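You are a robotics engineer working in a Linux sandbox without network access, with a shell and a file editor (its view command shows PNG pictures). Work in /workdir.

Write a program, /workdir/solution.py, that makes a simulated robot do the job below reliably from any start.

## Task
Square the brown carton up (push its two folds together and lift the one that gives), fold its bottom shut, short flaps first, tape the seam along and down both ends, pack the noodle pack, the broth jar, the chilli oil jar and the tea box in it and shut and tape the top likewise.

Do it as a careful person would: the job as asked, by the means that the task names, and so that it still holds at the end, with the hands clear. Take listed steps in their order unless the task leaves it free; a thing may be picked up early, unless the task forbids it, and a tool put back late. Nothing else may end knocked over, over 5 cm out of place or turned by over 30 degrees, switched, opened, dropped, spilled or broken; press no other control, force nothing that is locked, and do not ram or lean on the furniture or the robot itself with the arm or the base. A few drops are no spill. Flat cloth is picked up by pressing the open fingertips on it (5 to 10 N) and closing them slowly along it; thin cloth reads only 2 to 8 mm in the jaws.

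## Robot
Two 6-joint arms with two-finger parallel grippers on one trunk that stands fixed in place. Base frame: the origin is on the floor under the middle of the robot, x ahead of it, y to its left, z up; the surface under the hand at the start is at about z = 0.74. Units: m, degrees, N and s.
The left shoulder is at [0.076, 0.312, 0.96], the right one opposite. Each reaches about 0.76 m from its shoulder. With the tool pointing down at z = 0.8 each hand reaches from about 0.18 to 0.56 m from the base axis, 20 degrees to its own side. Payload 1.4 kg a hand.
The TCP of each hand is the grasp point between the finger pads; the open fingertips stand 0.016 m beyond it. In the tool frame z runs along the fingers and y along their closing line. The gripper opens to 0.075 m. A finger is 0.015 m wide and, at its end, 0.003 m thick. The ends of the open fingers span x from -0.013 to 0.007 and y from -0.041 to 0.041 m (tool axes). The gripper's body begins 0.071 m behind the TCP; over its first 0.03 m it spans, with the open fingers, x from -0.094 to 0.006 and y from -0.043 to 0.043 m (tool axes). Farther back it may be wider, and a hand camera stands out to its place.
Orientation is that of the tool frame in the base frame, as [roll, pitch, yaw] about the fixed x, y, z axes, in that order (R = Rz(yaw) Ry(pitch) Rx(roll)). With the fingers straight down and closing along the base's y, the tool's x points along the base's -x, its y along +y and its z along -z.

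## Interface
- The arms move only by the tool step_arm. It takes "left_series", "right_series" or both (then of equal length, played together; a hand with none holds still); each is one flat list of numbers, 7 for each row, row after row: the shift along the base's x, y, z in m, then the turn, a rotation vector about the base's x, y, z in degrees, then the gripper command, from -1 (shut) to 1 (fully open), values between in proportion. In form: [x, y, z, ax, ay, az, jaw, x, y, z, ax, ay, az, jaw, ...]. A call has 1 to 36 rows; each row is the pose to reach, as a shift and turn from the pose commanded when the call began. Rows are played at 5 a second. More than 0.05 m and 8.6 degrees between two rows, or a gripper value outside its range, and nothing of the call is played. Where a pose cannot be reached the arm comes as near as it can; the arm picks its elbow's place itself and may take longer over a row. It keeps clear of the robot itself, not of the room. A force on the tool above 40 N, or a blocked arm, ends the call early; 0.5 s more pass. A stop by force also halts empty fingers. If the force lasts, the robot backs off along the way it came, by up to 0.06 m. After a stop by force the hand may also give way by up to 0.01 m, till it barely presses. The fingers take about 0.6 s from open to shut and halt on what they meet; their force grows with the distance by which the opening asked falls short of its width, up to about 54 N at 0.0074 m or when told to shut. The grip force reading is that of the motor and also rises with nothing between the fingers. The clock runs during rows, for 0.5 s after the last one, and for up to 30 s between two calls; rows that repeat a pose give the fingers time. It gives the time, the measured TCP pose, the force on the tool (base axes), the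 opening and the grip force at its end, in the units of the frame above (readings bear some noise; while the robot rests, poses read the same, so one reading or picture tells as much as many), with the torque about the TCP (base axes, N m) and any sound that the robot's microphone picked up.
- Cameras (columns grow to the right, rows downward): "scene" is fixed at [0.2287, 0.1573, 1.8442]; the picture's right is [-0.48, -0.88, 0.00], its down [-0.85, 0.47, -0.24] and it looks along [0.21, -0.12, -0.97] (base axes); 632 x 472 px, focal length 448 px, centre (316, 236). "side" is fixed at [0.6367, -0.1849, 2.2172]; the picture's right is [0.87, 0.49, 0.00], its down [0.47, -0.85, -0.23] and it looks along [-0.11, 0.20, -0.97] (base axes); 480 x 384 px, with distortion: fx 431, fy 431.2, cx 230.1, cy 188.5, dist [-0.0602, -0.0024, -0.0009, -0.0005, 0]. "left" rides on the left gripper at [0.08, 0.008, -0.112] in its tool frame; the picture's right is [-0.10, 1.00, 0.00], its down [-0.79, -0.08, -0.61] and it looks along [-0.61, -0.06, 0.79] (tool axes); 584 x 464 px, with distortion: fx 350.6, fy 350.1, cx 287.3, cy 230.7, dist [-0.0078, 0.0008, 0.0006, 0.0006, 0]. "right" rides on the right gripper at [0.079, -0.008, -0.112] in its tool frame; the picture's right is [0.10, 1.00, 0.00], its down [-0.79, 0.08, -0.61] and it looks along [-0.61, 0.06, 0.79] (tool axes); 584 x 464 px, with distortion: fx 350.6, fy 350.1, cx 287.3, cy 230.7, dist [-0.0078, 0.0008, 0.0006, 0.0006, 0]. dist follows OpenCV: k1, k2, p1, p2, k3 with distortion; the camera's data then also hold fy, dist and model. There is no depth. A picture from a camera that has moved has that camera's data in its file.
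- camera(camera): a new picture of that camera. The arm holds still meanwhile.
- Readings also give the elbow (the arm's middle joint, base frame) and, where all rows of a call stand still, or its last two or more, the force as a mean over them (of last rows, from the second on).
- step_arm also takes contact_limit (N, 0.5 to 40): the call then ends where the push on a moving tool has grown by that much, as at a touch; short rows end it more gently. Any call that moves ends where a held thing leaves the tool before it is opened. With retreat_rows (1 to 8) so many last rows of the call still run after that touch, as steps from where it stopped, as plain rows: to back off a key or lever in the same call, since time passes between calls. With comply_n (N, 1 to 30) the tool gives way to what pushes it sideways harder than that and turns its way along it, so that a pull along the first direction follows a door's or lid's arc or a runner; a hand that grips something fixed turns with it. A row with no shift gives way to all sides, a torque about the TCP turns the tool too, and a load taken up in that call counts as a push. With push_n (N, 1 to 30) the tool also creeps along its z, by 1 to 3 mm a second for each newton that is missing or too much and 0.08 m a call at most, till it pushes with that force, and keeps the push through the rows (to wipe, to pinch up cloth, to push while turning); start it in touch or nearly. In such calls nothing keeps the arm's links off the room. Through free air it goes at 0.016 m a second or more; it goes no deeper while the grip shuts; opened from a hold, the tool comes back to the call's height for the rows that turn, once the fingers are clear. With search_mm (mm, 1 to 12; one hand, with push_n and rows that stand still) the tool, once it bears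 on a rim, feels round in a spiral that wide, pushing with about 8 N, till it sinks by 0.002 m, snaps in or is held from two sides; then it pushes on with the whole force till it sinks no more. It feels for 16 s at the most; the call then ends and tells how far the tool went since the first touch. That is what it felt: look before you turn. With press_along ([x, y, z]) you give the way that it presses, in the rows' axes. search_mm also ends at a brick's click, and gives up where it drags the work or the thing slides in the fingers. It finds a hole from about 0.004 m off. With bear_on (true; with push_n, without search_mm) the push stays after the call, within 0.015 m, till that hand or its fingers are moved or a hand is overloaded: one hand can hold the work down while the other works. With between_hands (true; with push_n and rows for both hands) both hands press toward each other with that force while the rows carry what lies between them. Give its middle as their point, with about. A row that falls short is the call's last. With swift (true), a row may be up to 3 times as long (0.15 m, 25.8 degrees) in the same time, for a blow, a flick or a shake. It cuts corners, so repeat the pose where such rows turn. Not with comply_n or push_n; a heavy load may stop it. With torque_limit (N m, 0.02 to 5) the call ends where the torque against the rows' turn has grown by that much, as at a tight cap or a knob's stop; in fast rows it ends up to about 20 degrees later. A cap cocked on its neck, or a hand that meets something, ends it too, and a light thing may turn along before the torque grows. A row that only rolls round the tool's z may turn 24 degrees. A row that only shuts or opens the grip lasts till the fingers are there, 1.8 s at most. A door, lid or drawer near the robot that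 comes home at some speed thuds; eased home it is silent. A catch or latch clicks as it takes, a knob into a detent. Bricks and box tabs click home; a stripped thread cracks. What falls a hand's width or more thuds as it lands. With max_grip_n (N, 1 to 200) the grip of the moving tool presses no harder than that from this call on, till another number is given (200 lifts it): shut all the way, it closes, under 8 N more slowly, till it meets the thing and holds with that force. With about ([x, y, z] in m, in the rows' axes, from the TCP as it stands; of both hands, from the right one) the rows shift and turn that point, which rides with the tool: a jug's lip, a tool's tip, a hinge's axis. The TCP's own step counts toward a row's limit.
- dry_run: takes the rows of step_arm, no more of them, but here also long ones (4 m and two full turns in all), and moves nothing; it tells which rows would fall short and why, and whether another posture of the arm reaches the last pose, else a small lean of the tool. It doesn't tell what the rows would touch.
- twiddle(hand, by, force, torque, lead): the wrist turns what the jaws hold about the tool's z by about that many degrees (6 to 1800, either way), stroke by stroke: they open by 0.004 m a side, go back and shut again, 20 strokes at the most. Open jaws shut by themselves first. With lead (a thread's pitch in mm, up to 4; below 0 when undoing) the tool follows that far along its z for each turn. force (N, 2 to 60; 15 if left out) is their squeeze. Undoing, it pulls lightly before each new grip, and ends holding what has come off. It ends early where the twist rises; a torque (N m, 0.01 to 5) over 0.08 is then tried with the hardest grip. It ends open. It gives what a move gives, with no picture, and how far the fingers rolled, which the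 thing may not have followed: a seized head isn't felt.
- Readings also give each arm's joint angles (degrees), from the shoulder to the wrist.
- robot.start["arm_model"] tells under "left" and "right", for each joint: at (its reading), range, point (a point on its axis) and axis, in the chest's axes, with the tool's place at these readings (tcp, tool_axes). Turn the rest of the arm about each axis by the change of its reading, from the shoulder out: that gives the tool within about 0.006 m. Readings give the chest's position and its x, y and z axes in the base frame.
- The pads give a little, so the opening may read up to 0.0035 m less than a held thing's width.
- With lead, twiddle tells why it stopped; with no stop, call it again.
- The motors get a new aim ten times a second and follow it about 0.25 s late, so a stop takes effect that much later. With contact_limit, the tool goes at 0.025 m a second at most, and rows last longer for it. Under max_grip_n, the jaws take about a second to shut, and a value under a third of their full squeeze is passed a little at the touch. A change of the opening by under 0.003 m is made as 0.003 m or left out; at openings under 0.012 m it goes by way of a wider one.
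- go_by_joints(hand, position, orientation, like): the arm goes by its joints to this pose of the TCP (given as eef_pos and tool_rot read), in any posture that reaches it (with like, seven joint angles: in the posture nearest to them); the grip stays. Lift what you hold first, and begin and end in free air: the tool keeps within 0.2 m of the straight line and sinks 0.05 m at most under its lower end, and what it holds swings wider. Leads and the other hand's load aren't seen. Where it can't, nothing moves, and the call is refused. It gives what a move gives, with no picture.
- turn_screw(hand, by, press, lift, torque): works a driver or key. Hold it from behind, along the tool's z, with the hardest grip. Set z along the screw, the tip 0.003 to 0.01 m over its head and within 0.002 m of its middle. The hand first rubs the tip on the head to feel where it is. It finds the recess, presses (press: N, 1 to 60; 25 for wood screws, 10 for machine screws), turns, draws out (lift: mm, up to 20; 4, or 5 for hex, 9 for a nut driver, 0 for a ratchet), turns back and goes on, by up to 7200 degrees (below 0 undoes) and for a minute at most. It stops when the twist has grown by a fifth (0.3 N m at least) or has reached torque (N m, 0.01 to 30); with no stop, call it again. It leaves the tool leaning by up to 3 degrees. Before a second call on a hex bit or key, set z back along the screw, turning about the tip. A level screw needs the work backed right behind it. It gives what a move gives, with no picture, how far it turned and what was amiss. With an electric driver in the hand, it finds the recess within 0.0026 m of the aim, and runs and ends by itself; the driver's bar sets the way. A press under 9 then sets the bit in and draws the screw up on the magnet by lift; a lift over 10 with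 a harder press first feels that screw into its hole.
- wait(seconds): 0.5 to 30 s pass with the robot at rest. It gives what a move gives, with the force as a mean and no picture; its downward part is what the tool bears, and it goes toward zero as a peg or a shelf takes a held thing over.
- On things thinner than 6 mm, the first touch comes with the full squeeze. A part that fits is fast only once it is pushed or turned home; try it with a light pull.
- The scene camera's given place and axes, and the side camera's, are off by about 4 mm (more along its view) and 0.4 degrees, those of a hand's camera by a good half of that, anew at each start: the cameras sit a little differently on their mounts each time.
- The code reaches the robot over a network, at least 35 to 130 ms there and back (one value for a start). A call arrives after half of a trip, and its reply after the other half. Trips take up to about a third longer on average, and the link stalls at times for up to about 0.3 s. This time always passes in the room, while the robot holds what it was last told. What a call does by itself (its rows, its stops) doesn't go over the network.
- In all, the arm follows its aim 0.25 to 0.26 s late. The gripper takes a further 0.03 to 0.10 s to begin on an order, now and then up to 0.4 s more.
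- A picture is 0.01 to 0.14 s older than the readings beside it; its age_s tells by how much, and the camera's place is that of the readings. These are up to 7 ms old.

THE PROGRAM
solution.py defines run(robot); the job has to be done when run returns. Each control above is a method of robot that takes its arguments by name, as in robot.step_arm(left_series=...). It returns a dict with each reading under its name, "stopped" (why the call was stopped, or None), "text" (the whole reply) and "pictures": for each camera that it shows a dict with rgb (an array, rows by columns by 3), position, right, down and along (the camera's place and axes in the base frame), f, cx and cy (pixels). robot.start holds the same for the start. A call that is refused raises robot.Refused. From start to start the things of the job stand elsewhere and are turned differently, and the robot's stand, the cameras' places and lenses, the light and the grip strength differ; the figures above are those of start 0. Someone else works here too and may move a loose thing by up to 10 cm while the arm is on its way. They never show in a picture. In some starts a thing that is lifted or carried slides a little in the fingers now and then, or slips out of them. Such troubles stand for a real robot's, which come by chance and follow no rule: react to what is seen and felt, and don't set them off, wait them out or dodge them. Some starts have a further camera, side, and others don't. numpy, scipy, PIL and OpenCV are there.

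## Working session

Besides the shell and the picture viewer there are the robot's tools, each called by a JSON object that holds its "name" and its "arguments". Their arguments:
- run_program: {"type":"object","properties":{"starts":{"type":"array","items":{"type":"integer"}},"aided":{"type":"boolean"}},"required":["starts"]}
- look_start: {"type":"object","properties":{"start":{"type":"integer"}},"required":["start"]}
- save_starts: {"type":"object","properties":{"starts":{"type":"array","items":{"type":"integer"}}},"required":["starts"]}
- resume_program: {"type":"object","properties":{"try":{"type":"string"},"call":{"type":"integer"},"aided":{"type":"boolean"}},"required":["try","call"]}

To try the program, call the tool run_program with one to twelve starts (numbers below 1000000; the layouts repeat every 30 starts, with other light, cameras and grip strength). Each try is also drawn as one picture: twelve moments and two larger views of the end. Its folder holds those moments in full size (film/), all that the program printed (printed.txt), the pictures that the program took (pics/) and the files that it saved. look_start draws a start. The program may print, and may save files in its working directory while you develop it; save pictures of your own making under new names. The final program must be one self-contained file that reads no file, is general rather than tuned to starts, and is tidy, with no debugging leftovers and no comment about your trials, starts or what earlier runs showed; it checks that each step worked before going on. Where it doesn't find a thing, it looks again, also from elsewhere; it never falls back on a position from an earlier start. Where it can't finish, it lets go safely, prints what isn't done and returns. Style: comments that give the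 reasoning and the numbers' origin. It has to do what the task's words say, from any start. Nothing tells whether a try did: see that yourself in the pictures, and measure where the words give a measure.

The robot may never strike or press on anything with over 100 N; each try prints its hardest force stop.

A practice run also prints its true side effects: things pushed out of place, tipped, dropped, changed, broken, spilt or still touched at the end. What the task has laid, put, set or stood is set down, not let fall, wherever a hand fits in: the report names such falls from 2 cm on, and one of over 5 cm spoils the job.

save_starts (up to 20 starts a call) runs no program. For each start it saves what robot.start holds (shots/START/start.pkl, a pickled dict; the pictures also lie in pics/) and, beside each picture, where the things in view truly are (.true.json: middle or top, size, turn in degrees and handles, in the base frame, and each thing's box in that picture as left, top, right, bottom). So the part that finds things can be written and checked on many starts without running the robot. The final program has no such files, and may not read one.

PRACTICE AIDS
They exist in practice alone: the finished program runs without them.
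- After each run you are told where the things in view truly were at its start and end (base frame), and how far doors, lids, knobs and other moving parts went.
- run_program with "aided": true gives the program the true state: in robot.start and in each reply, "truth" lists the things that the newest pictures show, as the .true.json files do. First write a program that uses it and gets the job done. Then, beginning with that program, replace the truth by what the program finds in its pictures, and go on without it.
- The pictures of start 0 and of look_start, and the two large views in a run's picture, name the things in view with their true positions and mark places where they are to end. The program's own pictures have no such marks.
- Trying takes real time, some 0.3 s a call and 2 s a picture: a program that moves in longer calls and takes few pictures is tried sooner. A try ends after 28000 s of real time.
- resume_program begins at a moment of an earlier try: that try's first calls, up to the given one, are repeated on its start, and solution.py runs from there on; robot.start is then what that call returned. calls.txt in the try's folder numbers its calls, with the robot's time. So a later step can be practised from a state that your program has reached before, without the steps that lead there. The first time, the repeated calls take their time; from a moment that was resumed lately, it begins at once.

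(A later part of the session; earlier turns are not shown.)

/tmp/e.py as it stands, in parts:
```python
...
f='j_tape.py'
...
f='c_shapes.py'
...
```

{"name": "run_program", "arguments": {"starts": [121,125,132,133,135,136,137,138,139,140,141,143]}}

```text
start 121: the program ran to its end; ended at 1294 s after 695 calls; force stops 0; side effects: none; picture: runs/086_start121/film.png
truly, at the start (base frame, m): brown carton middle [0.444, 0.194, 0.742], turned 22.0 degrees; noodle pack middle [0.727, 0.392, 0.761], turned 137.0 degrees; brown carton inside top [0.459, 0.157, 0.813], turned 22.0 degrees; broth jar middle [0.602, -0.006, 0.773], turned -91.0 degrees; chilli oil jar middle [0.483, -0.045, 0.769], turned -54.0 degrees; tea box middle [0.422, 0.391, 0.77], turned 138.0 degrees; brown carton left top flap middle [0.378, 0.25, 0.748], turned to 0.0 degrees (shut 90.0, open 0.0); brown carton front top flap middle [0.413, 0.269, 0.742], turned to 0.0 degrees (shut 90.0, open 0.0); brown carton left wall middle [0.407, 0.179, 0.748], turned to 2.0 degrees (shut 90.0, open 0.0); red tape gun middle [0.438, -0.26, 0.769], turned 15.0 degrees; brown carton left bottom flap middle [0.436, 0.107, 0.748], turned to 0.0 degrees (shut 90.0, open 0.0); brown carton front bottom flap middle [0.475, 0.118, 0.742], turned to 0.0 degrees (shut 90.0, open 0.0); brown carton back top flap middle [0.543, 0.322, 0.751], turned to 0.0 degrees (shut 90.0, open 0.0); brown carton back wall middle [0.574, 0.246, 0.751], turned to 178.0 degrees (shut 90.0, open 0.0); brown carton back bottom flap middle [0.604, 0.171, 0.751], turned to 0.0 degrees (shut 90.0, open 0.0)
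truly, at the end (base frame, m): brown carton middle [0.509, 0.029, 0.787], turned -29.0 degrees; red tape gun middle [0.443, -0.256, 0.769], turned 15.0 degrees; brown carton back wall middle [0.435, -0.095, 0.787], turned to 87.8 degrees (shut 90.0, open 0.0); brown carton back top flap middle [0.452, -0.063, 0.833], turned to 90.1 degrees (shut 90.0, open 0.0); brown carton left wall middle [0.374, 0.021, 0.787], turned to 92.2 degrees (shut 90.0, open 0.0)
truly, parts that move: brown carton left top flap turns from 90 (shut) to 0 (open) degrees: 0 at the start, 0 to 106.7 on the way, 90 at the end; brown carton front top flap turns from 90 (shut) to 0 (open) degrees: 0 at the start, -0.4 to 90.4 on the way, 90.3 at the end; brown carton left wall turns from 90 (shut) to 0 (open) degrees: 2 at the start, 2 to 135 on the way, 92.2 at the end; brown carton left bottom flap turns from 90 (shut) to 0 (open) degrees: 0 at the start, 0 to 162.8 on the way, 89.7 at the end; brown carton front bottom flap turns from 90 (shut) to 0 (open) degrees: 0 at the start, 0 to 90.6 on the way, 90 at the end; brown carton back top flap turns from 90 (shut) to 0 (open) degrees: 0 at the start, -0.3 to 90.2 on the way, 90.1 at the end; brown carton back wall turns from 90 (shut) to 0 (open) degrees: 178 at the start, 45 to 178 on the way, 87.8 at the end; brown carton back bottom flap turns from 90 (shut) to 0 (open) degrees: 0 at the start, -13.2 to 90.9 on the way, 90 at the end

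start 125: the program ran to its end; ended at 1285 s after 707 calls; force stops 0; side effects: none; picture: runs/086_start125/film.png
truly, at the start (base frame, m): noodle pack middle [0.491, 0.386, 0.761], turned 1.0 degrees; brown carton inside top [0.501, 0.174, 0.813], turned -99.0 degrees; broth jar middle [0.595, -0.118, 0.773], turned -20.0 degrees; chilli oil jar middle [0.684, -0.182, 0.769], turned 87.0 degrees; tea box middle [0.641, 0.407, 0.77], turned -4.0 degrees; red tape gun middle [0.66, -0.327, 0.769], turned -13.0 degrees
truly, at the end (base frame, m): brown carton middle [0.515, 0.024, 0.787], turned -31.0 degrees; brown carton back wall middle [0.446, -0.102, 0.787], turned to 92.7 degrees (shut 90.0, open 0.0); brown carton back top flap middle [0.464, -0.071, 0.833], turned to 90.3 degrees (shut 90.0, open 0.0); brown carton right top flap middle [0.544, -0.08, 0.829], turned to 90.0 degrees (shut 90.0, open 0.0)
truly, parts that move: brown carton left bottom flap turns from 90 (shut) to 0 (open) degrees: 0 at the start, 0 to 163.5 on the way, 89.7 at the end; brown carton front bottom flap turns from 90 (shut) to 0 (open) degrees: 0 at the start, 0 to 90.6 on the way, 90 at the end; brown carton left wall turns from 90 (shut) to 0 (open) degrees: 2 at the start, 2 to 135 on the way, 87.3 at the end; brown carton back bottom flap turns from 90 (shut) to 0 (open) degrees: 0 at the start, -17 to 90.9 on the way, 90 at the end; brown carton left top flap turns from 90 (shut) to 0 (open) degrees: 0 at the start, 0 to 106.6 on the way, 90 at the end; brown carton front top flap turns from 90 (shut) to 0 (open) degrees: 0 at the start, -0.2 to 90.4 on the way, 90.3 at the end; brown carton back wall turns from 90 (shut) to 0 (open)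 degrees: 178 at the start, 45 to 178 on the way, 92.7 at the end; brown carton right bottom flap turns from 90 (shut) to 0 (open) degrees: -0 at the start, -0.1 to 163.5 on the way, 89.7 at the end

start 132: the program ran to its end; ended at 1163 s after 632 calls; force stops 0; side effects: none; picture: runs/086_start132/film.png
truly, at the start (base frame, m): brown carton middle [0.356, -0.106, 0.742], turned -86.0 degrees; noodle pack middle [0.476, 0.274, 0.761], turned 170.0 degrees; brown carton inside top [0.317, -0.109, 0.813], turned -86.0 degrees; broth jar middle [0.598, 0.008, 0.773], turned 108.0 degrees; chilli oil jar middle [0.69, -0.345, 0.769], turned 19.0 degrees; tea box middle [0.688, 0.245, 0.77], turned -68.0 degrees; brown carton front bottom flap middle [0.275, -0.112, 0.742], turned to 0.0 degrees (shut 90.0, open 0.0); brown carton back bottom flap middle [0.286, -0.251, 0.751], turned to 0.0 degrees (shut 90.0, open 0.0); brown carton left bottom flap middle [0.276, -0.072, 0.748], turned to 0.0 degrees (shut 90.0, open 0.0); brown carton back wall middle [0.367, -0.245, 0.751], turned to 178.0 degrees (shut 90.0, open 0.0); brown carton left wall middle [0.353, -0.066, 0.748], turned to 2.0 degrees (shut 90.0, open 0.0); brown carton left top flap middle [0.43, -0.06, 0.748], turned to 0.0 degrees (shut 90.0, open 0.0); brown carton front top flap middle [0.437, -0.1, 0.742], turned to 0.0 degrees (shut 90.0, open 0.0); brown carton back top flap middle [0.448, -0.239, 0.751], turned to 0.0 degrees (shut 90.0, open 0.0); red tape gun middle [0.435, -0.458, 0.769], turned 5.0 degrees
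truly, at the end (base frame, m): brown carton middle [0.525, 0.02, 0.787], turned -32.0 degrees; red tape gun middle [0.442, -0.454, 0.769], turned 6.0 degrees; brown carton back wall middle [0.444, -0.099, 0.787], turned to 87.7 degrees (shut 90.0, open 0.0); brown carton back top flap middle [0.463, -0.069, 0.833], turned to 90.3 degrees (shut 90.0, open 0.0); brown carton right top flap middle [0.55, -0.079, 0.829], turned to 90.0 degrees (shut 90.0, open 0.0)
truly, parts that move: brown carton front bottom flap turns from 90 (shut) to 0 (open) degrees: 0 at the start, 0 to 90.6 on the way, 90 at the end; brown carton back bottom flap turns from 90 (shut) to 0 (open) degrees: 0 at the start, -15.7 to 90.9 on the way, 90 at the end; brown carton left bottom flap turns from 90 (shut) to 0 (open) degrees: 0 at the start, 0 to 163.1 on the way, 89.7 at the end; brown carton back wall turns from 90 (shut) to 0 (open) degrees: 178 at the start, 45 to 178 on the way, 87.7 at the end; brown carton left wall turns from 90 (shut) to 0 (open) degrees: 2 at the start, 2 to 135 on the way, 92.3 at the end; brown carton left top flap turns from 90 (shut) to 0 (open) degrees: 0 at the start, 0 to 105.9 on the way, 90 at the end; brown carton front top flap turns from 90 (shut) to 0 (open) degrees: 0 at the start, -0.2 to 90.4 on the way, 90.3 at the end; brown carton back top flap turns from 90 (shut) to 0 (open) degrees: 0 at the start, -1.5 to 90.3 on the way, 90.3 at the end

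start 133: the program ran to its end; ended at 1284 s after 810 calls; force stops 0; side effects: none; picture: runs/086_start133/film.png
truly, at the start (base frame, m): noodle pack middle [0.35, 0.31, 0.761], turned 17.0 degrees; brown carton inside top [0.499, 0.112, 0.813], turned -165.0 degrees; broth jar middle [0.485, -0.205, 0.773], turned 42.0 degrees; chilli oil jar middle [0.712, -0.144, 0.769], turned -132.0 degrees; tea box middle [0.639, 0.349, 0.77], turned 161.0 degrees; brown carton back bottom flap middle [0.353, 0.117, 0.751], turned to 0.0 degrees (shut 90.0, open 0.0); brown carton front bottom flap middle [0.488, 0.153, 0.742], turned to 0.0 degrees (shut 90.0, open 0.0); brown carton back wall middle [0.374, 0.038, 0.751], turned to 178.0 degrees (shut 90.0, open 0.0); brown carton left bottom flap middle [0.528, 0.159, 0.748], turned to 0.0 degrees (shut 90.0, open 0.0); brown carton left wall middle [0.548, 0.084, 0.748], turned to 2.0 degrees (shut 90.0, open 0.0); brown carton back top flap middle [0.395, -0.041, 0.751], turned to 0.0 degrees (shut 90.0, open 0.0); brown carton right top flap middle [0.355, -0.047, 0.744], turned to -0.0 degrees (shut 90.0, open 0.0); brown carton front top flap middle [0.53, -0.004, 0.742], turned to 0.0 degrees (shut 90.0, open 0.0); red tape gun middle [0.597, -0.405, 0.769], turned 7.0 degrees; brown carton left top flap middle [0.568, 0.01, 0.748], turned to 0.0 degrees (shut 90.0, open 0.0)
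truly, at the end (base frame, m): noodle pack middle [0.302, 0.437, 0.761], turned -71.0 degrees; brown carton inside top [0.316, 0.001, 0.813], turned -89.0 degrees; broth jar middle [0.297, -0.438, 0.773], turned 102.0 degrees; chilli oil jar middle [0.38, -0.436, 0.769], turned 117.0 degrees; tea box middle [0.639, 0.349, 0.77], turned 161.0 degrees; brown carton left wall middle [0.354, 0.11, 0.814], turned to 87.2 degrees (shut 90.0, open 0.0); brown carton right wall middle [0.357, -0.114, 0.814], turned to 87.2 degrees (shut 90.0, open 0.0); brown carton left top flap middle [0.432, 0.11, 0.814], turned to 1.3 degrees (shut 90.0, open 0.0); brown carton right top flap middle [0.435, -0.112, 0.813], turned to -0.1 degrees (shut 90.0, open 0.0); brown carton back wall middle [0.356, -0.005, 0.885], turned to 92.8 degrees (shut 90.0, open 0.0); red tape gun middle [0.608, -0.404, 0.769], turned 7.0 degrees; brown carton back bottom flap middle [0.311, -0.006, 0.85], turned to 90.5 degrees (shut 90.0, open 0.0); brown carton back top flap middle [0.437, -0.004, 0.885], turned to 0.8 degrees (shut 90.0, open 0.0)
truly, parts that move: brown carton back bottom flap turns from 90 (shut) to 0 (open) degrees: 0 at the start, -14.9 to 90.9 on the way, 90.5 at the end; brown carton front bottom flap turns from 90 (shut) to 0 (open) degrees: 0 at the start, -0.4 to 90.6 on the way, 90.5 at the end; brown carton back wall turns from 90 (shut) to 0 (open) degrees: 178 at the start, 45 to 178 on the way, 92.8 at the end; brown carton left bottom flap turns from 90 (shut) to 0 (open) degrees: 0 at the start, 0 to 161.9 on the way, 96.9 at the end; brown carton left wall turns from 90 (shut) to 0 (open) degrees: 2 at the start, 2 to 135 on the way, 87.2 at the end; brown carton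 back top flap turns from 90 (shut) to 0 (open) degrees: 0 at the start, -0.2 to 7 on the way, 0.8 at the end; brown carton right top flap turns from 90 (shut) to 0 (open) degrees: -0 at the start, -0.1 to -0 on the way, -0.1 at the end; brown carton front top flap turns from 90 (shut) to 0 (open) degrees: 0 at the start, -0.3 to 5.6 on the way, 1.1 at the end
Stopped, because the noodle pack cannot be handled. Not done: pack the goods; fold the short top flaps; fold the long top flaps; tape the top; put the tape gun back

start 135: the program ran to its end; ended at 1265 s after 717 calls; force stops 0; side effects: none; picture: runs/086_start135/film.png
truly, at the start (base frame, m): brown carton middle [0.449, 0.086, 0.742], turned -65.0 degrees; noodle pack middle [0.467, 0.285, 0.761], turned 29.0 degrees; brown carton inside top [0.413, 0.069, 0.813], turned -65.0 degrees; broth jar middle [0.675, 0.016, 0.773], turned 65.0 degrees; chilli oil jar middle [0.517, -0.244, 0.769], turned -36.0 degrees; tea box middle [0.639, 0.272, 0.77], turned -28.0 degrees; brown carton left bottom flap middle [0.362, 0.089, 0.748], turned to 0.0 degrees (shut 90.0, open 0.0); brown carton back bottom flap middle [0.434, -0.075, 0.751], turned to 0.0 degrees (shut 90.0, open 0.0); brown carton left wall middle [0.432, 0.122, 0.748], turned to 2.0 degrees (shut 90.0, open 0.0); brown carton front bottom flap middle [0.375, 0.051, 0.742], turned to 0.0 degrees (shut 90.0, open 0.0); brown carton left top flap middle [0.502, 0.155, 0.748], turned to 0.0 degrees (shut 90.0, open 0.0); brown carton back wall middle [0.508, -0.041, 0.751], turned to 178.0 degrees (shut 90.0, open 0.0); brown carton front top flap middle [0.522, 0.12, 0.742], turned to 0.0 degrees (shut 90.0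, open 0.0); brown carton right wall middle [0.525, -0.077, 0.744], turned to 2.0 degrees (shut 90.0, open 0.0); brown carton back top flap middle [0.582, -0.006, 0.751], turned to 0.0 degrees (shut 90.0, open 0.0); brown carton right top flap middle [0.595, -0.044, 0.744], turned to -0.0 degrees (shut 90.0, open 0.0)
truly, at the end (base frame, m): brown carton middle [0.517, 0.019, 0.787], turned -30.0 degrees; red tape gun middle [0.51, -0.399, 0.769], turned 18.0 degrees; brown carton back wall middle [0.442, -0.104, 0.787], turned to 88.2 degrees (shut 90.0, open 0.0); brown carton back top flap middle [0.459, -0.072, 0.833], turned to 90.3 degrees (shut 90.0, open 0.0); brown carton right top flap middle [0.546, -0.079, 0.829], turned to 90.0 degrees (shut 90.0, open 0.0)
truly, parts that move: brown carton left bottom flap turns from 90 (shut) to 0 (open) degrees: 0 at the start, 0 to 163 on the way, 89.7 at the end; brown carton back bottom flap turns from 90 (shut) to 0 (open) degrees: 0 at the start, -15.2 to 90.9 on the way, 90 at the end; brown carton left wall turns from 90 (shut) to 0 (open) degrees: 2 at the start, 2 to 135 on the way, 91.8 at the end; brown carton front bottom flap turns from 90 (shut) to 0 (open) degrees: 0 at the start, -2.1 to 90.7 on the way, 90 at the end; brown carton left top flap turns from 90 (shut) to 0 (open) degrees: 0 at the start, 0 to 106 on the way, 90 at the end; brown carton back wall turns from 90 (shut) to 0 (open) degrees: 178 at the start, 45 to 178 on the way, 88.2 at the end; brown carton front top flap turns from 90 (shut) to 0 (open) degrees: 0 at the start, -0.2 to 90.4 on the way, 90.3 at the end; brown carton right wall turns from 90 (shut) to 0 (open) degrees: 2 at the start, 2 to 135 on the way, 91.8 at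 the end

start 136: the program ran to its end; ended at 1197 s after 661 calls; force stops 1, the hardest at 40 N; side effects: none; picture: runs/086_start136/film.png
truly, at the start (base frame, m): noodle pack middle [0.331, 0.332, 0.761], turned 160.0 degrees; brown carton inside top [0.473, -0.009, 0.813], turned 150.0 degrees; broth jar middle [0.442, -0.238, 0.773], turned 91.0 degrees; chilli oil jar middle [0.523, -0.239, 0.769], turned -40.0 degrees; tea box middle [0.636, 0.339, 0.77], turned -116.0 degrees; brown carton right bottom flap middle [0.337, 0.115, 0.744], turned to -0.0 degrees (shut 90.0, open 0.0); brown carton back bottom flap middle [0.374, 0.098, 0.751], turned to 0.0 degrees (shut 90.0, open 0.0); brown carton back wall middle [0.332, 0.028, 0.751], turned to 178.0 degrees (shut 90.0, open 0.0); brown carton back top flap middle [0.291, -0.042, 0.751], turned to 0.0 degrees (shut 90.0, open 0.0); brown carton front bottom flap middle [0.494, 0.027, 0.742], turned to 0.0 degrees (shut 90.0, open 0.0); brown carton left bottom flap middle [0.527, 0.004, 0.748], turned to 0.0 degrees (shut 90.0, open 0.0); brown carton left wall middle [0.488, -0.063, 0.748], turned to 2.0 degrees (shut 90.0, open 0.0); brown carton front top flap middle [0.412, -0.113, 0.742], turned to 0.0 degrees (shut 90.0, open 0.0); brown carton left top flap middle [0.448, -0.13, 0.748], turned to 0.0 degrees (shut 90.0, open 0.0); red tape gun middle [0.579, -0.395, 0.769], turned 12.0 degrees
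truly, at the end (base frame, m): brown carton middle [0.517, 0.019, 0.787], turned -30.0 degrees; red tape gun middle [0.573, -0.389, 0.769], turned 14.0 degrees; brown carton back wall middle [0.44, -0.102, 0.787], turned to 87.6 degrees (shut 90.0, open 0.0); brown carton back top flap middle [0.458, -0.071, 0.833], turned to 90.3 degrees (shut 90.0, open 0.0); brown carton right top flap middle [0.545, -0.078, 0.829], turned to 90.0 degrees (shut 90.0, open 0.0)
truly, parts that move: brown carton right bottom flap turns from 90 (shut) to 0 (open) degrees: -0 at the start, -0.1 to 163 on the way, 89.7 at the end; brown carton back bottom flap turns from 90 (shut) to 0 (open) degrees: 0 at the start, -14.9 to 90.9 on the way, 90 at the end; brown carton back wall turns from 90 (shut) to 0 (open) degrees: 178 at the start, 45 to 178 on the way, 87.6 at the end; brown carton back top flap turns from 90 (shut) to 0 (open) degrees: 0 at the start, -0.8 to 90.3 on the way, 90.3 at the end; brown carton front bottom flap turns from 90 (shut) to 0 (open) degrees: 0 at the start, 0 to 90.6 on the way, 90 at the end; brown carton left bottom flap turns from 90 (shut) to 0 (open) degrees: 0 at the start, 0 to 162.8 on the way, 89.7 at the end; brown carton left wall turns from 90 (shut) to 0 (open) degrees: 2 at the start, 2 to 135 on the way, 92.4 at the end; brown carton front top flap turns from 90 (shut) to 0 (open) degrees: 0 at the start, -0.2 to 90.4 on the way, 90.3 at the end

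start 137: the program ran to its end; ended at 1334 s after 708 calls; force stops 0; side effects: none; picture: runs/086_start137/film.png
truly, at the start (base frame, m): noodle pack middle [0.467, 0.242, 0.761], turned -165.0 degrees; brown carton inside top [0.538, -0.014, 0.813], turned 160.0 degrees; broth jar middle [0.464, -0.204, 0.773], turned -81.0 degrees; chilli oil jar middle [0.611, -0.28, 0.769], turned 31.0 degrees; tea box middle [0.581, 0.191, 0.77], turned 126.0 degrees; red tape gun middle [0.575, -0.472, 0.769], turned 30.0 degrees; brown carton right bottom flap middle [0.382, 0.084, 0.744], turned to -0.0 degrees (shut 90.0, open 0.0)
truly, at the end (base frame, m): brown carton middle [0.518, 0.025, 0.787], turned -33.0 degrees; brown carton back wall middle [0.444, -0.098, 0.787], turned to 92.7 degrees (shut 90.0, open 0.0); brown carton back top flap middle [0.464, -0.069, 0.833], turned to 90.3 degrees (shut 90.0, open 0.0); red tape gun middle [0.588, -0.459, 0.769], turned 31.0 degrees; brown carton right top flap middle [0.544, -0.08, 0.829], turned to 90.0 degrees (shut 90.0, open 0.0)
truly, parts that move: brown carton right bottom flap turns from 90 (shut) to 0 (open) degrees: -0 at the start, -0.1 to 162.5 on the way, 89.7 at the end; brown carton back top flap turns from 90 (shut) to 0 (open) degrees: 0 at the start, -0.7 to 90.3 on the way, 90.3 at the end; brown carton back bottom flap turns from 90 (shut) to 0 (open) degrees: 0 at the start, -17.3 to 90.9 on the way, 90 at the end; brown carton right top flap turns from 90 (shut) to 0 (open) degrees: -0 at the start, -1.4 to 105.1 on the way, 90 at the end; brown carton front top flap turns from 90 (shut) to 0 (open) degrees: 0 at the start, -1.2 to 90.3 on the way, 90.3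 at the end; brown carton left top flap turns from 90 (shut) to 0 (open) degrees: 0 at the start, 0 to 106.7 on the way, 90 at the end; brown carton back wall turns from 90 (shut) to 0 (open) degrees: 178 at the start, 45 to 178 on the way, 92.7 at the end; brown carton front bottom flap turns from 90 (shut) to 0 (open) degrees: 0 at the start, 0 to 90.6 on the way, 90 at the end

start 138: the program ran to its end; ended at 1311 s after 704 calls; force stops 1, the hardest at 40 N; side effects: none; picture: runs/086_start138/film.png
truly, at the start (base frame, m): brown carton middle [0.46, 0.141, 0.742], turned -88.0 degrees; noodle pack middle [0.333, 0.312, 0.761], turned 81.0 degrees; brown carton inside top [0.421, 0.139, 0.813], turned -88.0 degrees; broth jar middle [0.671, -0.142, 0.773], turned 14.0 degrees; chilli oil jar middle [0.466, -0.176, 0.769], turned 106.0 degrees; tea box middle [0.527, 0.438, 0.77], turned -81.0 degrees; brown carton left bottom flap middle [0.381, 0.178, 0.748], turned to 0.0 degrees (shut 90.0, open 0.0); brown carton front bottom flap middle [0.379, 0.138, 0.742], turned to 0.0 degrees (shut 90.0, open 0.0); brown carton left wall middle [0.459, 0.181, 0.748], turned to 2.0 degrees (shut 90.0, open 0.0); brown carton back bottom flap middle [0.385, -0.002, 0.751], turned to 0.0 degrees (shut 90.0, open 0.0); red tape gun middle [0.548, -0.378, 0.769], turned -9.0 degrees; brown carton right bottom flap middle [0.391, -0.042, 0.744], turned to -0.0 degrees (shut 90.0, open 0.0); brown carton back wall middle [0.466, 0.001, 0.751], turned to 178.0 degrees (shut 90.0, open 0.0); brown carton left top flap middle [0.536, 0.184, 0.748], turned to 0.0 degrees (shut 90.0, open 0.0); brown carton front top flap middle [0.542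, 0.144, 0.742], turned to 0.0 degrees (shut 90.0, open 0.0); brown carton right wall middle [0.468, -0.039, 0.744], turned to 2.0 degrees (shut 90.0, open 0.0)
truly, at the end (base frame, m): brown carton middle [0.515, 0.02, 0.787], turned -32.0 degrees; red tape gun middle [0.562, -0.373, 0.769], turned -6.0 degrees; brown carton back wall middle [0.433, -0.098, 0.787], turned to 87.5 degrees (shut 90.0, open 0.0); brown carton back top flap middle [0.452, -0.068, 0.833], turned to 90.3 degrees (shut 90.0, open 0.0); brown carton right top flap middle [0.539, -0.078, 0.829], turned to 90.0 degrees (shut 90.0, open 0.0); brown carton left top flap middle [0.408, 0.0, 0.829], turned to 90.0 degrees (shut 90.0, open 0.0); brown carton left wall middle [0.379, 0.02, 0.787], turned to 92.5 degrees (shut 90.0, open 0.0)
truly, parts that move: brown carton left bottom flap turns from 90 (shut) to 0 (open) degrees: 0 at the start, 0 to 163.2 on the way, 89.7 at the end; brown carton front bottom flap turns from 90 (shut) to 0 (open) degrees: 0 at the start, 0 to 90.6 on the way, 90 at the end; brown carton left wall turns from 90 (shut) to 0 (open) degrees: 2 at the start, 2 to 135 on the way, 92.5 at the end; brown carton back bottom flap turns from 90 (shut) to 0 (open) degrees: 0 at the start, -16.5 to 91 on the way, 90 at the end; brown carton right bottom flap turns from 90 (shut) to 0 (open) degrees: -0 at the start, -0.1 to 163.5 on the way, 89.9 at the end; brown carton back wall turns from 90 (shut) to 0 (open) degrees: 178 at the start, 45 to 178 on the way, 87.5 at the end; brown carton left top flap turns from 90 (shut) to 0 (open) degrees: 0 at the start, 0 to 105.7 on the way, 90 at the end; brown carton front top flap turns from 90 (shut) to 0 (open) degrees: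 0 at the start, 0 to 90.4 on the way, 90.3 at the end

start 139: the program ran to its end; ended at 602 s after 310 calls; force stops 0; side effects: none; picture: runs/086_start139/film.png
truly, at the start (base frame, m): brown carton middle [0.422, -0.087, 0.742], turned -2.0 degrees; noodle pack middle [0.332, 0.239, 0.761], turned 160.0 degrees; brown carton inside top [0.421, -0.127, 0.813], turned -2.0 degrees; broth jar middle [0.358, -0.261, 0.773], turned 33.0 degrees; chilli oil jar middle [0.6, -0.27, 0.769], turned 34.0 degrees; tea box middle [0.579, 0.298, 0.77], turned 37.0 degrees; brown carton left bottom flap middle [0.38, -0.164, 0.748], turned to 0.0 degrees (shut 90.0, open 0.0); brown carton front bottom flap middle [0.42, -0.169, 0.742], turned to 0.0 degrees (shut 90.0, open 0.0); brown carton left top flap middle [0.384, -0.009, 0.748], turned to 0.0 degrees (shut 90.0, open 0.0); brown carton left wall middle [0.382, -0.086, 0.748], turned to 2.0 degrees (shut 90.0, open 0.0); brown carton front top flap middle [0.424, -0.006, 0.742], turned to 0.0 degrees (shut 90.0, open 0.0); brown carton back bottom flap middle [0.559, -0.172, 0.751], turned to 0.0 degrees (shut 90.0, open 0.0); brown carton back wall middle [0.562, -0.091, 0.751], turned to 178.0 degrees (shut 90.0, open 0.0); brown carton back top flap middle [0.564, -0.01, 0.751], turned to 0.0 degrees (shut 90.0, open 0.0)
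truly, at the end (base frame, m): brown carton middle [0.452, -0.121, 0.856], turned -27.0 degrees; noodle pack middle [0.296, 0.435, 0.761], turned 111.0 degrees; brown carton inside top [0.485, -0.057, 0.896], turned -27.0 degrees; broth jar middle [0.291, -0.458, 0.773], turned 113.0 degrees; chilli oil jar middle [0.6, -0.27, 0.769], turned 34.0 degrees; tea box middle [0.393, 0.432, 0.77], turned 0.0 degrees; red tape gun middle [0.342, -0.341, 0.769], turned -63.0 degrees; brown carton front bottom flap middle [0.469, -0.089, 0.902], turned to 90.6 degrees (shut 90.0, open 0.0); brown carton front top flap middle [0.453, -0.12, 0.775], turned to 1.9 degrees (shut 90.0, open 0.0); brown carton left bottom flap middle [0.415, -0.019, 0.893], turned to 98.4 degrees (shut 90.0, open 0.0); brown carton right bottom flap middle [0.55, -0.092, 0.893], turned to 99.1 degrees (shut 90.0, open 0.0); brown carton left wall middle [0.383, -0.004, 0.856], turned to 92.6 degrees (shut 90.0, open 0.0); brown carton back bottom flap middle [0.496, -0.022, 0.902], turned to 90.5 degrees (shut 90.0, open 0.0); brown carton right wall middle [0.582, -0.106, 0.856], turned to 92.6 degrees (shut 90.0, open 0.0)
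truly, parts that move: brown carton left bottom flap turns from 90 (shut) to 0 (open) degrees: 0 at the start, 0 to 162.2 on the way, 98.4 at the end; brown carton front bottom flap turns from 90 (shut) to 0 (open) degrees: 0 at the start, 0 to 90.6 on the way, 90.6 at the end; brown carton left top flap turns from 90 (shut) to 0 (open) degrees: 0 at the start, 0 to 3.2 on the way, 1.3 at the end; brown carton left wall turns from 90 (shut) to 0 (open) degrees: 2 at the start, 2 to 135 on the way, 92.6 at the end; brown carton front top flap turns from 90 (shut) to 0 (open) degrees: 0 at the start, -0.1 to 3.1 on the way, 1.9 at the end; brown carton back bottom flap turns from 90 (shut) to 0 (open) degrees: 0 at the start, -16.6 to 90.9 on the way, 90.5 at the end; brown carton back wall turns from 90 (shut) to 0 (open) degrees: 178 at the start, 45 to 178 on the way, 87.4 at the end; brown carton back top flap turns from 90 (shut) to 0 (open) degrees: 0 at the start, -0.6 to 5.5 on the way, 0.2 at the end
Stopped, because no camera shows the carton from above. Not done: tape the bottom; turn the carton over; pack the goods; fold the short top flaps; fold the long top flaps; tape the top; put the tape gun back

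start 140: the program ran to its end; ended at 1430 s after 803 calls; force stops 0; side effects: none; picture: runs/086_start140/film.png
truly, at the start (base frame, m): noodle pack middle [0.454, 0.402, 0.761], turned 144.0 degrees; brown carton inside top [0.502, 0.088, 0.813], turned -152.0 degrees; broth jar middle [0.583, -0.096, 0.773], turned 6.0 degrees; chilli oil jar middle [0.469, -0.208, 0.769], turned 135.0 degrees; tea box middle [0.598, 0.322, 0.77], turned -61.0 degrees; brown carton back bottom flap middle [0.359, 0.059, 0.751], turned to 0.0 degrees (shut 90.0, open 0.0); brown carton right bottom flap middle [0.325, 0.037, 0.744], turned to -0.0 degrees (shut 90.0, open 0.0); brown carton front bottom flap middle [0.482, 0.125, 0.742], turned to 0.0 degrees (shut 90.0, open 0.0); brown carton left bottom flap middle [0.52, 0.14, 0.748], turned to 0.0 degrees (shut 90.0, open 0.0); brown carton back wall middle [0.397, -0.013, 0.751], turned to 178.0 degrees (shut 90.0, open 0.0); brown carton left wall middle [0.556, 0.072, 0.748], turned to 2.0 degrees (shut 90.0, open 0.0); brown carton right top flap middle [0.398, -0.1, 0.744], turned to -0.0 degrees (shut 90.0, open 0.0); brown carton back top flap middle [0.435, -0.085, 0.751], turned to 0.0 degrees (shut 90.0, open 0.0); brown carton front top flap middle [0.559, -0.019, 0.742], turned to 0.0 degrees (shut 90.0, open 0.0); brown carton left top flap middle [0.592, 0.003, 0.748], turned to 0.0 degrees (shut 90.0, open 0.0)
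truly, at the end (base frame, m): brown carton middle [0.518, 0.023, 0.787], turned -31.0 degrees; brown carton back wall middle [0.438, -0.097, 0.787], turned to 87.4 degrees (shut 90.0, open 0.0); brown carton back top flap middle [0.456, -0.066, 0.833], turned to 90.3 degrees (shut 90.0, open 0.0); brown carton right top flap middle [0.544, -0.075, 0.829], turned to 90.0 degrees (shut 90.0, open 0.0)
truly, parts that move: brown carton back bottom flap turns from 90 (shut) to 0 (open) degrees: 0 at the start, -15.5 to 90.9 on the way, 90 at the end; brown carton right bottom flap turns from 90 (shut) to 0 (open) degrees: -0 at the start, -0 to 162.4 on the way, 89.7 at the end; brown carton front bottom flap turns from 90 (shut) to 0 (open) degrees: 0 at the start, -1.3 to 90.7 on the way, 90 at the end; brown carton left bottom flap turns from 90 (shut) to 0 (open) degrees: 0 at the start, 0 to 162.7 on the way, 89.9 at the end; brown carton back wall turns from 90 (shut) to 0 (open) degrees: 178 at the start, 45 to 178 on the way, 87.4 at the end; brown carton left wall turns from 90 (shut) to 0 (open) degrees: 2 at the start, 2 to 135 on the way, 92.6 at the end; brown carton right top flap turns from 90 (shut) to 0 (open) degrees: -0 at the start, -0.8 to 105.2 on the way, 90 at the end; brown carton back top flap turns from 90 (shut) to 0 (open) degrees: 0 at the start, -2.3 to 90.3 on the way, 90.3 at the end

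start 141: the program ran to its end; ended at 1286 s after 715 calls; force stops 0; side effects: none; picture: runs/086_start141/film.png
truly, at the start (base frame, m): brown carton middle [0.408, 0.015, 0.742], turned -122.0 degrees; noodle pack middle [0.625, 0.145, 0.761], turned 174.0 degrees; brown carton inside top [0.374, 0.036, 0.813], turned -122.0 degrees; broth jar middle [0.658, -0.232, 0.773], turned -65.0 degrees; chilli oil jar middle [0.572, -0.064, 0.769], turned -175.0 degrees; tea box middle [0.539, 0.249, 0.77], turned 119.0 degrees; brown carton left bottom flap middle [0.364, 0.09, 0.748], turned to 0.0 degrees (shut 90.0, open 0.0); brown carton front bottom flap middle [0.339, 0.058, 0.742], turned to 0.0 degrees (shut 90.0, open 0.0); brown carton left wall middle [0.429, 0.049, 0.748], turned to 2.0 degrees (shut 90.0, open 0.0); brown carton left top flap middle [0.495, 0.008, 0.748], turned to 0.0 degrees (shut 90.0, open 0.0); brown carton front top flap middle [0.477, -0.028, 0.742], turned to 0.0 degrees (shut 90.0, open 0.0); brown carton back bottom flap middle [0.265, -0.06, 0.751], turned to 0.0 degrees (shut 90.0, open 0.0); brown carton right top flap middle [0.378, -0.179, 0.744], turned to -0.0 degrees (shut 90.0, open 0.0); brown carton back wall middle [0.333, -0.104, 0.751], turned to 178.0 degrees (shut 90.0, open 0.0); brown carton right wall middle [0.312, -0.138, 0.744], turned to 2.0 degrees (shut 90.0, open 0.0); brown carton back top flap middle [0.402, -0.147, 0.751], turned to 0.0 degrees (shut 90.0, open 0.0)
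truly, at the end (base frame, m): brown carton middle [0.52, 0.023, 0.787], turned -32.0 degrees; brown carton back wall middle [0.449, -0.102, 0.787], turned to 92.6 degrees (shut 90.0, open 0.0); brown carton back top flap middle [0.468, -0.072, 0.833], turned to 90.3 degrees (shut 90.0, open 0.0); red tape gun middle [0.587, -0.498, 0.769], turned 17.0 degrees; brown carton right top flap middle [0.548, -0.082, 0.829], turned to 90.0 degrees (shut 90.0, open 0.0); brown carton left wall middle [0.39, 0.02, 0.787], turned to 87.4 degrees (shut 90.0, open 0.0)
truly, parts that move: brown carton left bottom flap turns from 90 (shut) to 0 (open) degrees: 0 at the start, 0 to 162.9 on the way, 89.7 at the end; brown carton front bottom flap turns from 90 (shut) to 0 (open) degrees: 0 at the start, -0.9 to 90.6 on the way, 90 at the end; brown carton left wall turns from 90 (shut) to 0 (open) degrees: 2 at the start, 2 to 135 on the way, 87.4 at the end; brown carton left top flap turns from 90 (shut) to 0 (open) degrees: 0 at the start, 0 to 106.8 on the way, 90 at the end; brown carton front top flap turns from 90 (shut) to 0 (open) degrees: 0 at the start, -1 to 90.4 on the way, 90.3 at the end; brown carton back bottom flap turns from 90 (shut) to 0 (open) degrees: 0 at the start, -17 to 90.9 on the way, 90 at the end; brown carton right top flap turns from 90 (shut) to 0 (open) degrees: -0 at the start, -0.5 to 105 on the way, 90 at the end; brown carton back wall turns from 90 (shut) to 0 (open) degrees: 178 at the start, 45 to 178 on the way, 92.6 at the end

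start 143: the program ran to its end; ended at 1573 s after 851 calls; force stops 0; side effects: none; picture: runs/086_start143/film.png
truly, at the start (base frame, m): brown carton middle [0.434, 0.07, 0.742], turned -87.0 degrees; noodle pack middle [0.495, 0.293, 0.761], turned 142.0 degrees; brown carton inside top [0.394, 0.068, 0.813], turned -87.0 degrees; broth jar middle [0.527, -0.237, 0.773], turned 173.0 degrees; chilli oil jar middle [0.43, -0.215, 0.769], turned 142.0 degrees; tea box middle [0.633, 0.274, 0.77], turned 160.0 degrees; brown carton back bottom flap middle [0.36, -0.074, 0.751], turned to 0.0 degrees (shut 90.0, open 0.0); brown carton right bottom flap middle [0.366, -0.114, 0.744], turned to -0.0 degrees (shut 90.0, open 0.0); brown carton back wall middle [0.441, -0.07, 0.751], turned to 178.0 degrees (shut 90.0, open 0.0); brown carton right wall middle [0.443, -0.11, 0.744], turned to 2.0 degrees (shut 90.0, open 0.0); brown carton front bottom flap middle [0.353, 0.065, 0.742], turned to 0.0 degrees (shut 90.0, open 0.0); brown carton left bottom flap middle [0.354, 0.106, 0.748], turned to 0.0 degrees (shut 90.0, open 0.0); brown carton back top flap middle [0.522, -0.066, 0.751], turned to 0.0 degrees (shut 90.0, open 0.0); brown carton right top flap middle [0.521, -0.106, 0.744], turned to -0.0 degrees (shut 90.0, open 0.0); brown carton left wall middle [0.432, 0.11, 0.748], turned to 2.0 degrees (shut 90.0, open 0.0); brown carton front top flap middle [0.515, 0.074, 0.742], turned to 0.0 degrees (shut 90.0, open 0.0)
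truly, at the end (base frame, m): brown carton middle [0.522, 0.019, 0.787], turned -31.0 degrees; red tape gun middle [0.553, -0.391, 0.769], turned 2.0 degrees; brown carton back wall middle [0.445, -0.102, 0.787], turned to 88.5 degrees (shut 90.0, open 0.0); brown carton back top flap middle [0.463, -0.071, 0.833], turned to 90.3 degrees (shut 90.0, open 0.0); brown carton right top flap middle [0.549, -0.08, 0.829], turned to 90.0 degrees (shut 90.0, open 0.0); brown carton left top flap middle [0.418, -0.003, 0.829], turned to 90.0 degrees (shut 90.0, open 0.0); brown carton left wall middle [0.388, 0.016, 0.787], turned to 91.5 degrees (shut 90.0, open 0.0)
truly, parts that move: brown carton back bottom flap turns from 90 (shut) to 0 (open) degrees: 0 at the start, -17.1 to 90.9 on the way, 90 at the end; brown carton right bottom flap turns from 90 (shut) to 0 (open) degrees: -0 at the start, -0 to 163.8 on the way, 89.7 at the end; brown carton back wall turns from 90 (shut) to 0 (open) degrees: 178 at the start, 45 to 178 on the way, 88.5 at the end; brown carton right wall turns from 90 (shut) to 0 (open) degrees: 2 at the start, 2 to 135 on the way, 91.5 at the end; brown carton front bottom flap turns from 90 (shut) to 0 (open) degrees: 0 at the start, 0 to 90.9 on the way, 90 at the end; brown carton left bottom flap turns from 90 (shut) to 0 (open) degrees: 0 at the start, 0 to 163.6 on the way, 89.7 at the end; brown carton back top flap turns from 90 (shut) to 0 (open) degrees: 0 at the start, -8.6 to 90.3 on the way, 90.3 at the end; brown carton right top flap turns from 90 (shut) to 0 (open) degrees: -0 at the start, -0.5 to 105.1 on the way, 90 at the end
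```

```bash
cd /workdir; cp solution.py old/final_086.py
ls runs/086_start133 runs/086_start133/film; ls runs/086_start133/pics | grep png | tr '\n' ' ' | tail -c 2500; echo; ls runs/086_start139/pics | grep png | tr '\n' ' ' | tail -c 600; tail -12 runs/086_start139/calls.txt
```

```text
runs/086_start133:
calls.txt
film
film.png
pics
printed.txt
solution.py

runs/086_start133/film:
00_0s.png
01_878s.png
02_955s.png
03_1042s.png
04_1096s.png
05_1138s.png
06_1168s.png
07_1202s.png
08_1231s.png
09_1253s.png
10_1270s.png
11_1284s.png
.png 558_side.png 559_scene.png 561_side.png 562_scene.png 564_right.png 566_scene.png 567_side.png 569_right.png 571_scene.png 572_side.png 574_left.png 576_scene.png 577_side.png 579_left.png 581_scene.png 582_side.png 584_scene.png 585_side.png 586_side.png 587_scene.png 589_side.png 590_scene.png 592_right.png 594_scene.png 595_side.png 597_right.png 599_scene.png 600_side.png 602_left.png 604_scene.png 605_side.png 607_left.png 609_scene.png 610_side.png 613_scene.png 614_side.png 615_left.png 616_side.png 617_scene.png 619_side.png 620_scene.png 622_right.png 624_scene.png 625_side.png 627_right.png 629_scene.png 630_side.png 632_left.png 634_scene.png 635_side.png 637_left.png 639_scene.png 640_side.png 642_scene.png 643_side.png 644_side.png 645_scene.png 647_side.png 648_scene.png 650_right.png 652_scene.png 653_side.png 655_right.png 657_scene.png 658_side.png 660_left.png 662_scene.png 663_side.png 665_left.png 667_scene.png 668_side.png 671_scene.png 672_side.png 673_left.png 674_side.png 675_scene.png 677_side.png 678_scene.png 680_right.png 682_scene.png 683_side.png 685_right.png 687_scene.png 688_side.png 690_left.png 692_scene.png 693_side.png 695_left.png 697_scene.png 698_side.png 700_scene.png 701_side.png 702_side.png 703_scene.png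 705_side.png 706_scene.png 708_right.png 710_scene.png 711_side.png 713_right.png 715_scene.png 716_side.png 718_left.png 720_scene.png 721_side.png 723_left.png 725_scene.png 726_side.png 729_scene.png 730_side.png 731_left.png 732_side.png 733_scene.png 735_side.png 736_scene.png 738_right.png 740_scene.png 741_side.png 743_right.png 745_scene.png 746_side.png 748_left.png 750_scene.png 751_side.png 753_left.png 755_scene.png 756_side.png 758_scene.png 759_side.png 760_side.png 761_scene.png 763_side.png 764_scene.png 766_right.png 768_scene.png 769_side.png 771_right.png 773_scene.png 774_side.png 776_left.png 778_scene.png 779_side.png 781_left.png 783_scene.png 784_side.png 787_scene.png 788_side.png 789_left.png 790_side.png 791_scene.png 793_side.png 794_scene.png 796_right.png 798_scene.png 799_side.png 801_right.png 803_scene.png 804_side.png 806_left.png 808_scene.png 809_side.png 811_left.png 813_scene.png 814_side.png 816_scene.png 817_side.png 818_side.png 819_scene.png 821_side.png 822_scene.png 824_right.png 826_scene.png 827_side.png 829_right.png 831_scene.png 832_side.png 834_left.png 836_scene.png 837_side.png 839_left.png 841_scene.png 842_side.png 845_scene.png 846_side.png 847_left.png 
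g 129_right.png 140_side.png 141_scene.png 163_scene.png 164_side.png 172_scene.png 173_side.png 183_side.png 184_scene.png 205_side.png 206_scene.png 207_side.png 208_scene.png 219_left.png 220_scene.png 244_scene.png 245_side.png 257_side.png 258_scene.png 259_side.png 260_scene.png 265_right.png 266_side.png 267_scene.png 270_right.png 273_side.png 274_scene.png 280_right.png 285_right.png 293_scene.png 294_side.png 299_right.png 300_scene.png 301_side.png 304_right.png 308_right.png 310_scene.png 311_side.png 316_right.png 317_scene.png 318_side.png 341_scene.png 342_side.png 345_left.png 299 580.6 s step_arm
300 582.2 s step_arm
301 584.3 s step_arm
302 585.9 s step_arm
303 586.0 s camera
304 586.1 s camera
305 591.5 s step_arm
306 595.2 s step_arm
307 595.3 s camera
308 598.7 s step_arm
309 600.5 s step_arm
310 602.1 s step_arm
```

View /workdir/runs/086_start133/film.png

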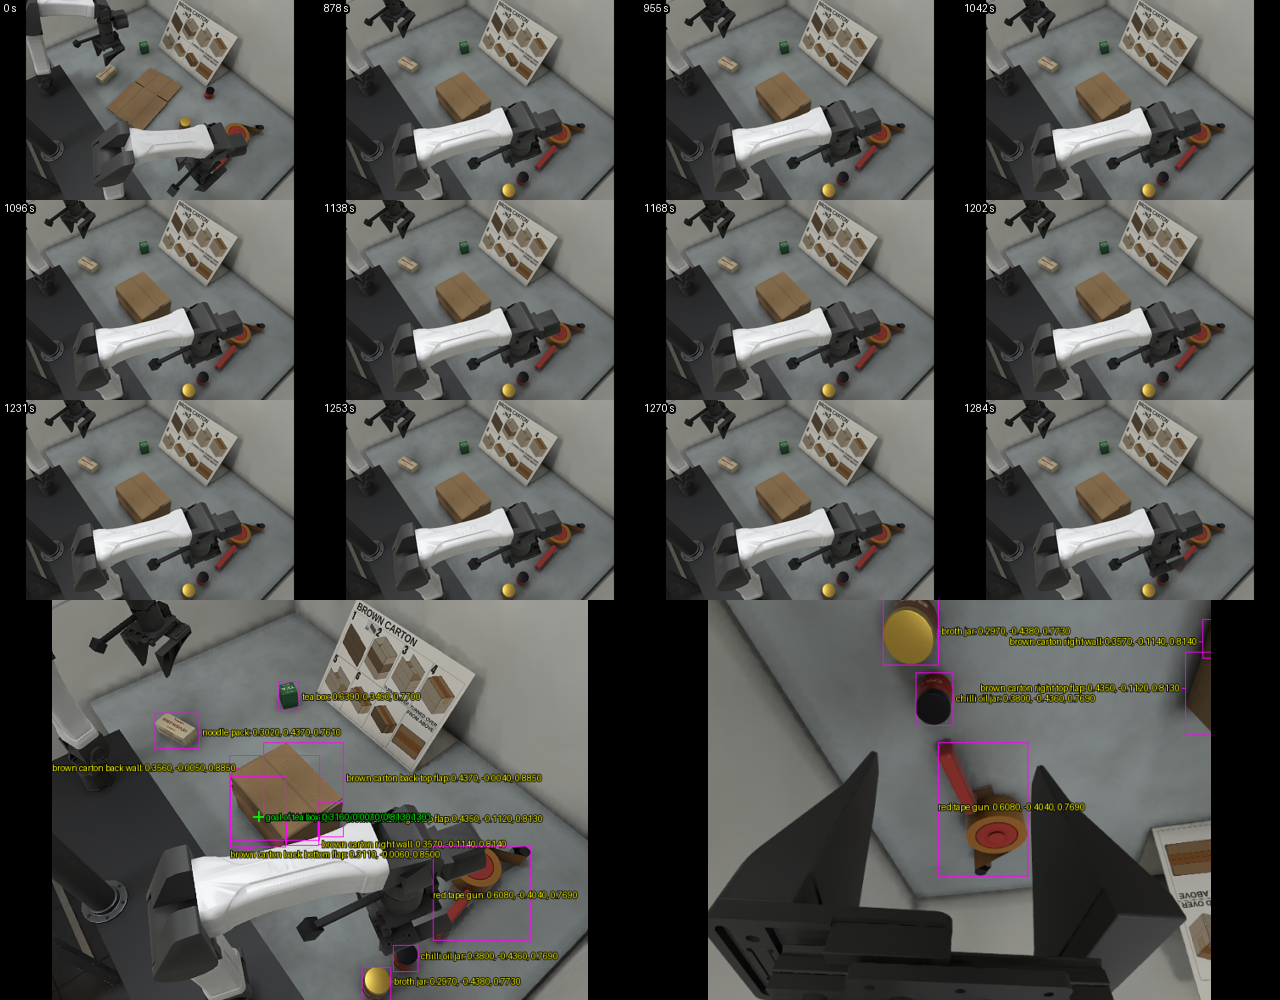

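```bash
cd /workdir; ls runs/086_start133/pics | grep png | awk -F_ '$1>300 && $1<480' | tr '\n' ' '; python3 - <<'E'
import cv2,glob,numpy as np
F=[f for f in sorted(glob.glob('/workdir/runs/086_start133/pics/*.png')) if 335<int(f.split('/')[-1][:3])<420][:20]
F+=[f'/workdir/runs/086_start139/pics/{n}.png' for n in ('341_scene','342_side','345_left','317_scene')]
ims=[cv2.putText(cv2.resize(cv2.imread(f),(280,210)),f.split('/')[-1][:-4],(4,16),0,.55,(0,255,255),1) for f in F]
while len(ims)%6: ims.append(ims[0]*0)
cv2.imwrite('/workdir/dev/img/m.png',np.vstack([np.hstack(ims[i:i+6]) for i in range(0,len(ims),6)]))
E
```

```text
303_right.png 304_scene.png 305_side.png 329_scene.png 332_left.png 334_scene.png 335_side.png 339_right.png 340_side.png 341_right.png 347_right.png 356_scene.png 364_scene.png 365_left.png 368_left.png 376_scene.png 377_side.png 381_left.png 384_side.png 385_scene.png 387_side.png 388_scene.png 390_right.png 392_scene.png 393_side.png 395_right.png 397_scene.png 398_side.png 400_left.png 402_scene.png 403_side.png 405_left.png 407_scene.png 408_side.png 410_scene.png 411_side.png 412_side.png 413_scene.png 415_side.png 416_scene.png 418_right.png 420_scene.png 421_side.png 423_right.png 425_scene.png 426_side.png 428_left.png 430_scene.png 431_side.png 433_left.png 435_scene.png 436_side.png 439_scene.png 440_side.png 441_left.png 442_side.png 443_scene.png 445_side.png 446_scene.png 448_right.png 450_scene.png 451_side.png 453_right.png 455_scene.png 456_side.png 458_left.png 460_scene.png 461_side.png 463_left.png 465_scene.png 466_side.png 468_scene.png 469_side.png 470_side.png 471_scene.png 473_side.png 474_scene.png 476_right.png 478_scene.png 479_side.png 
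```

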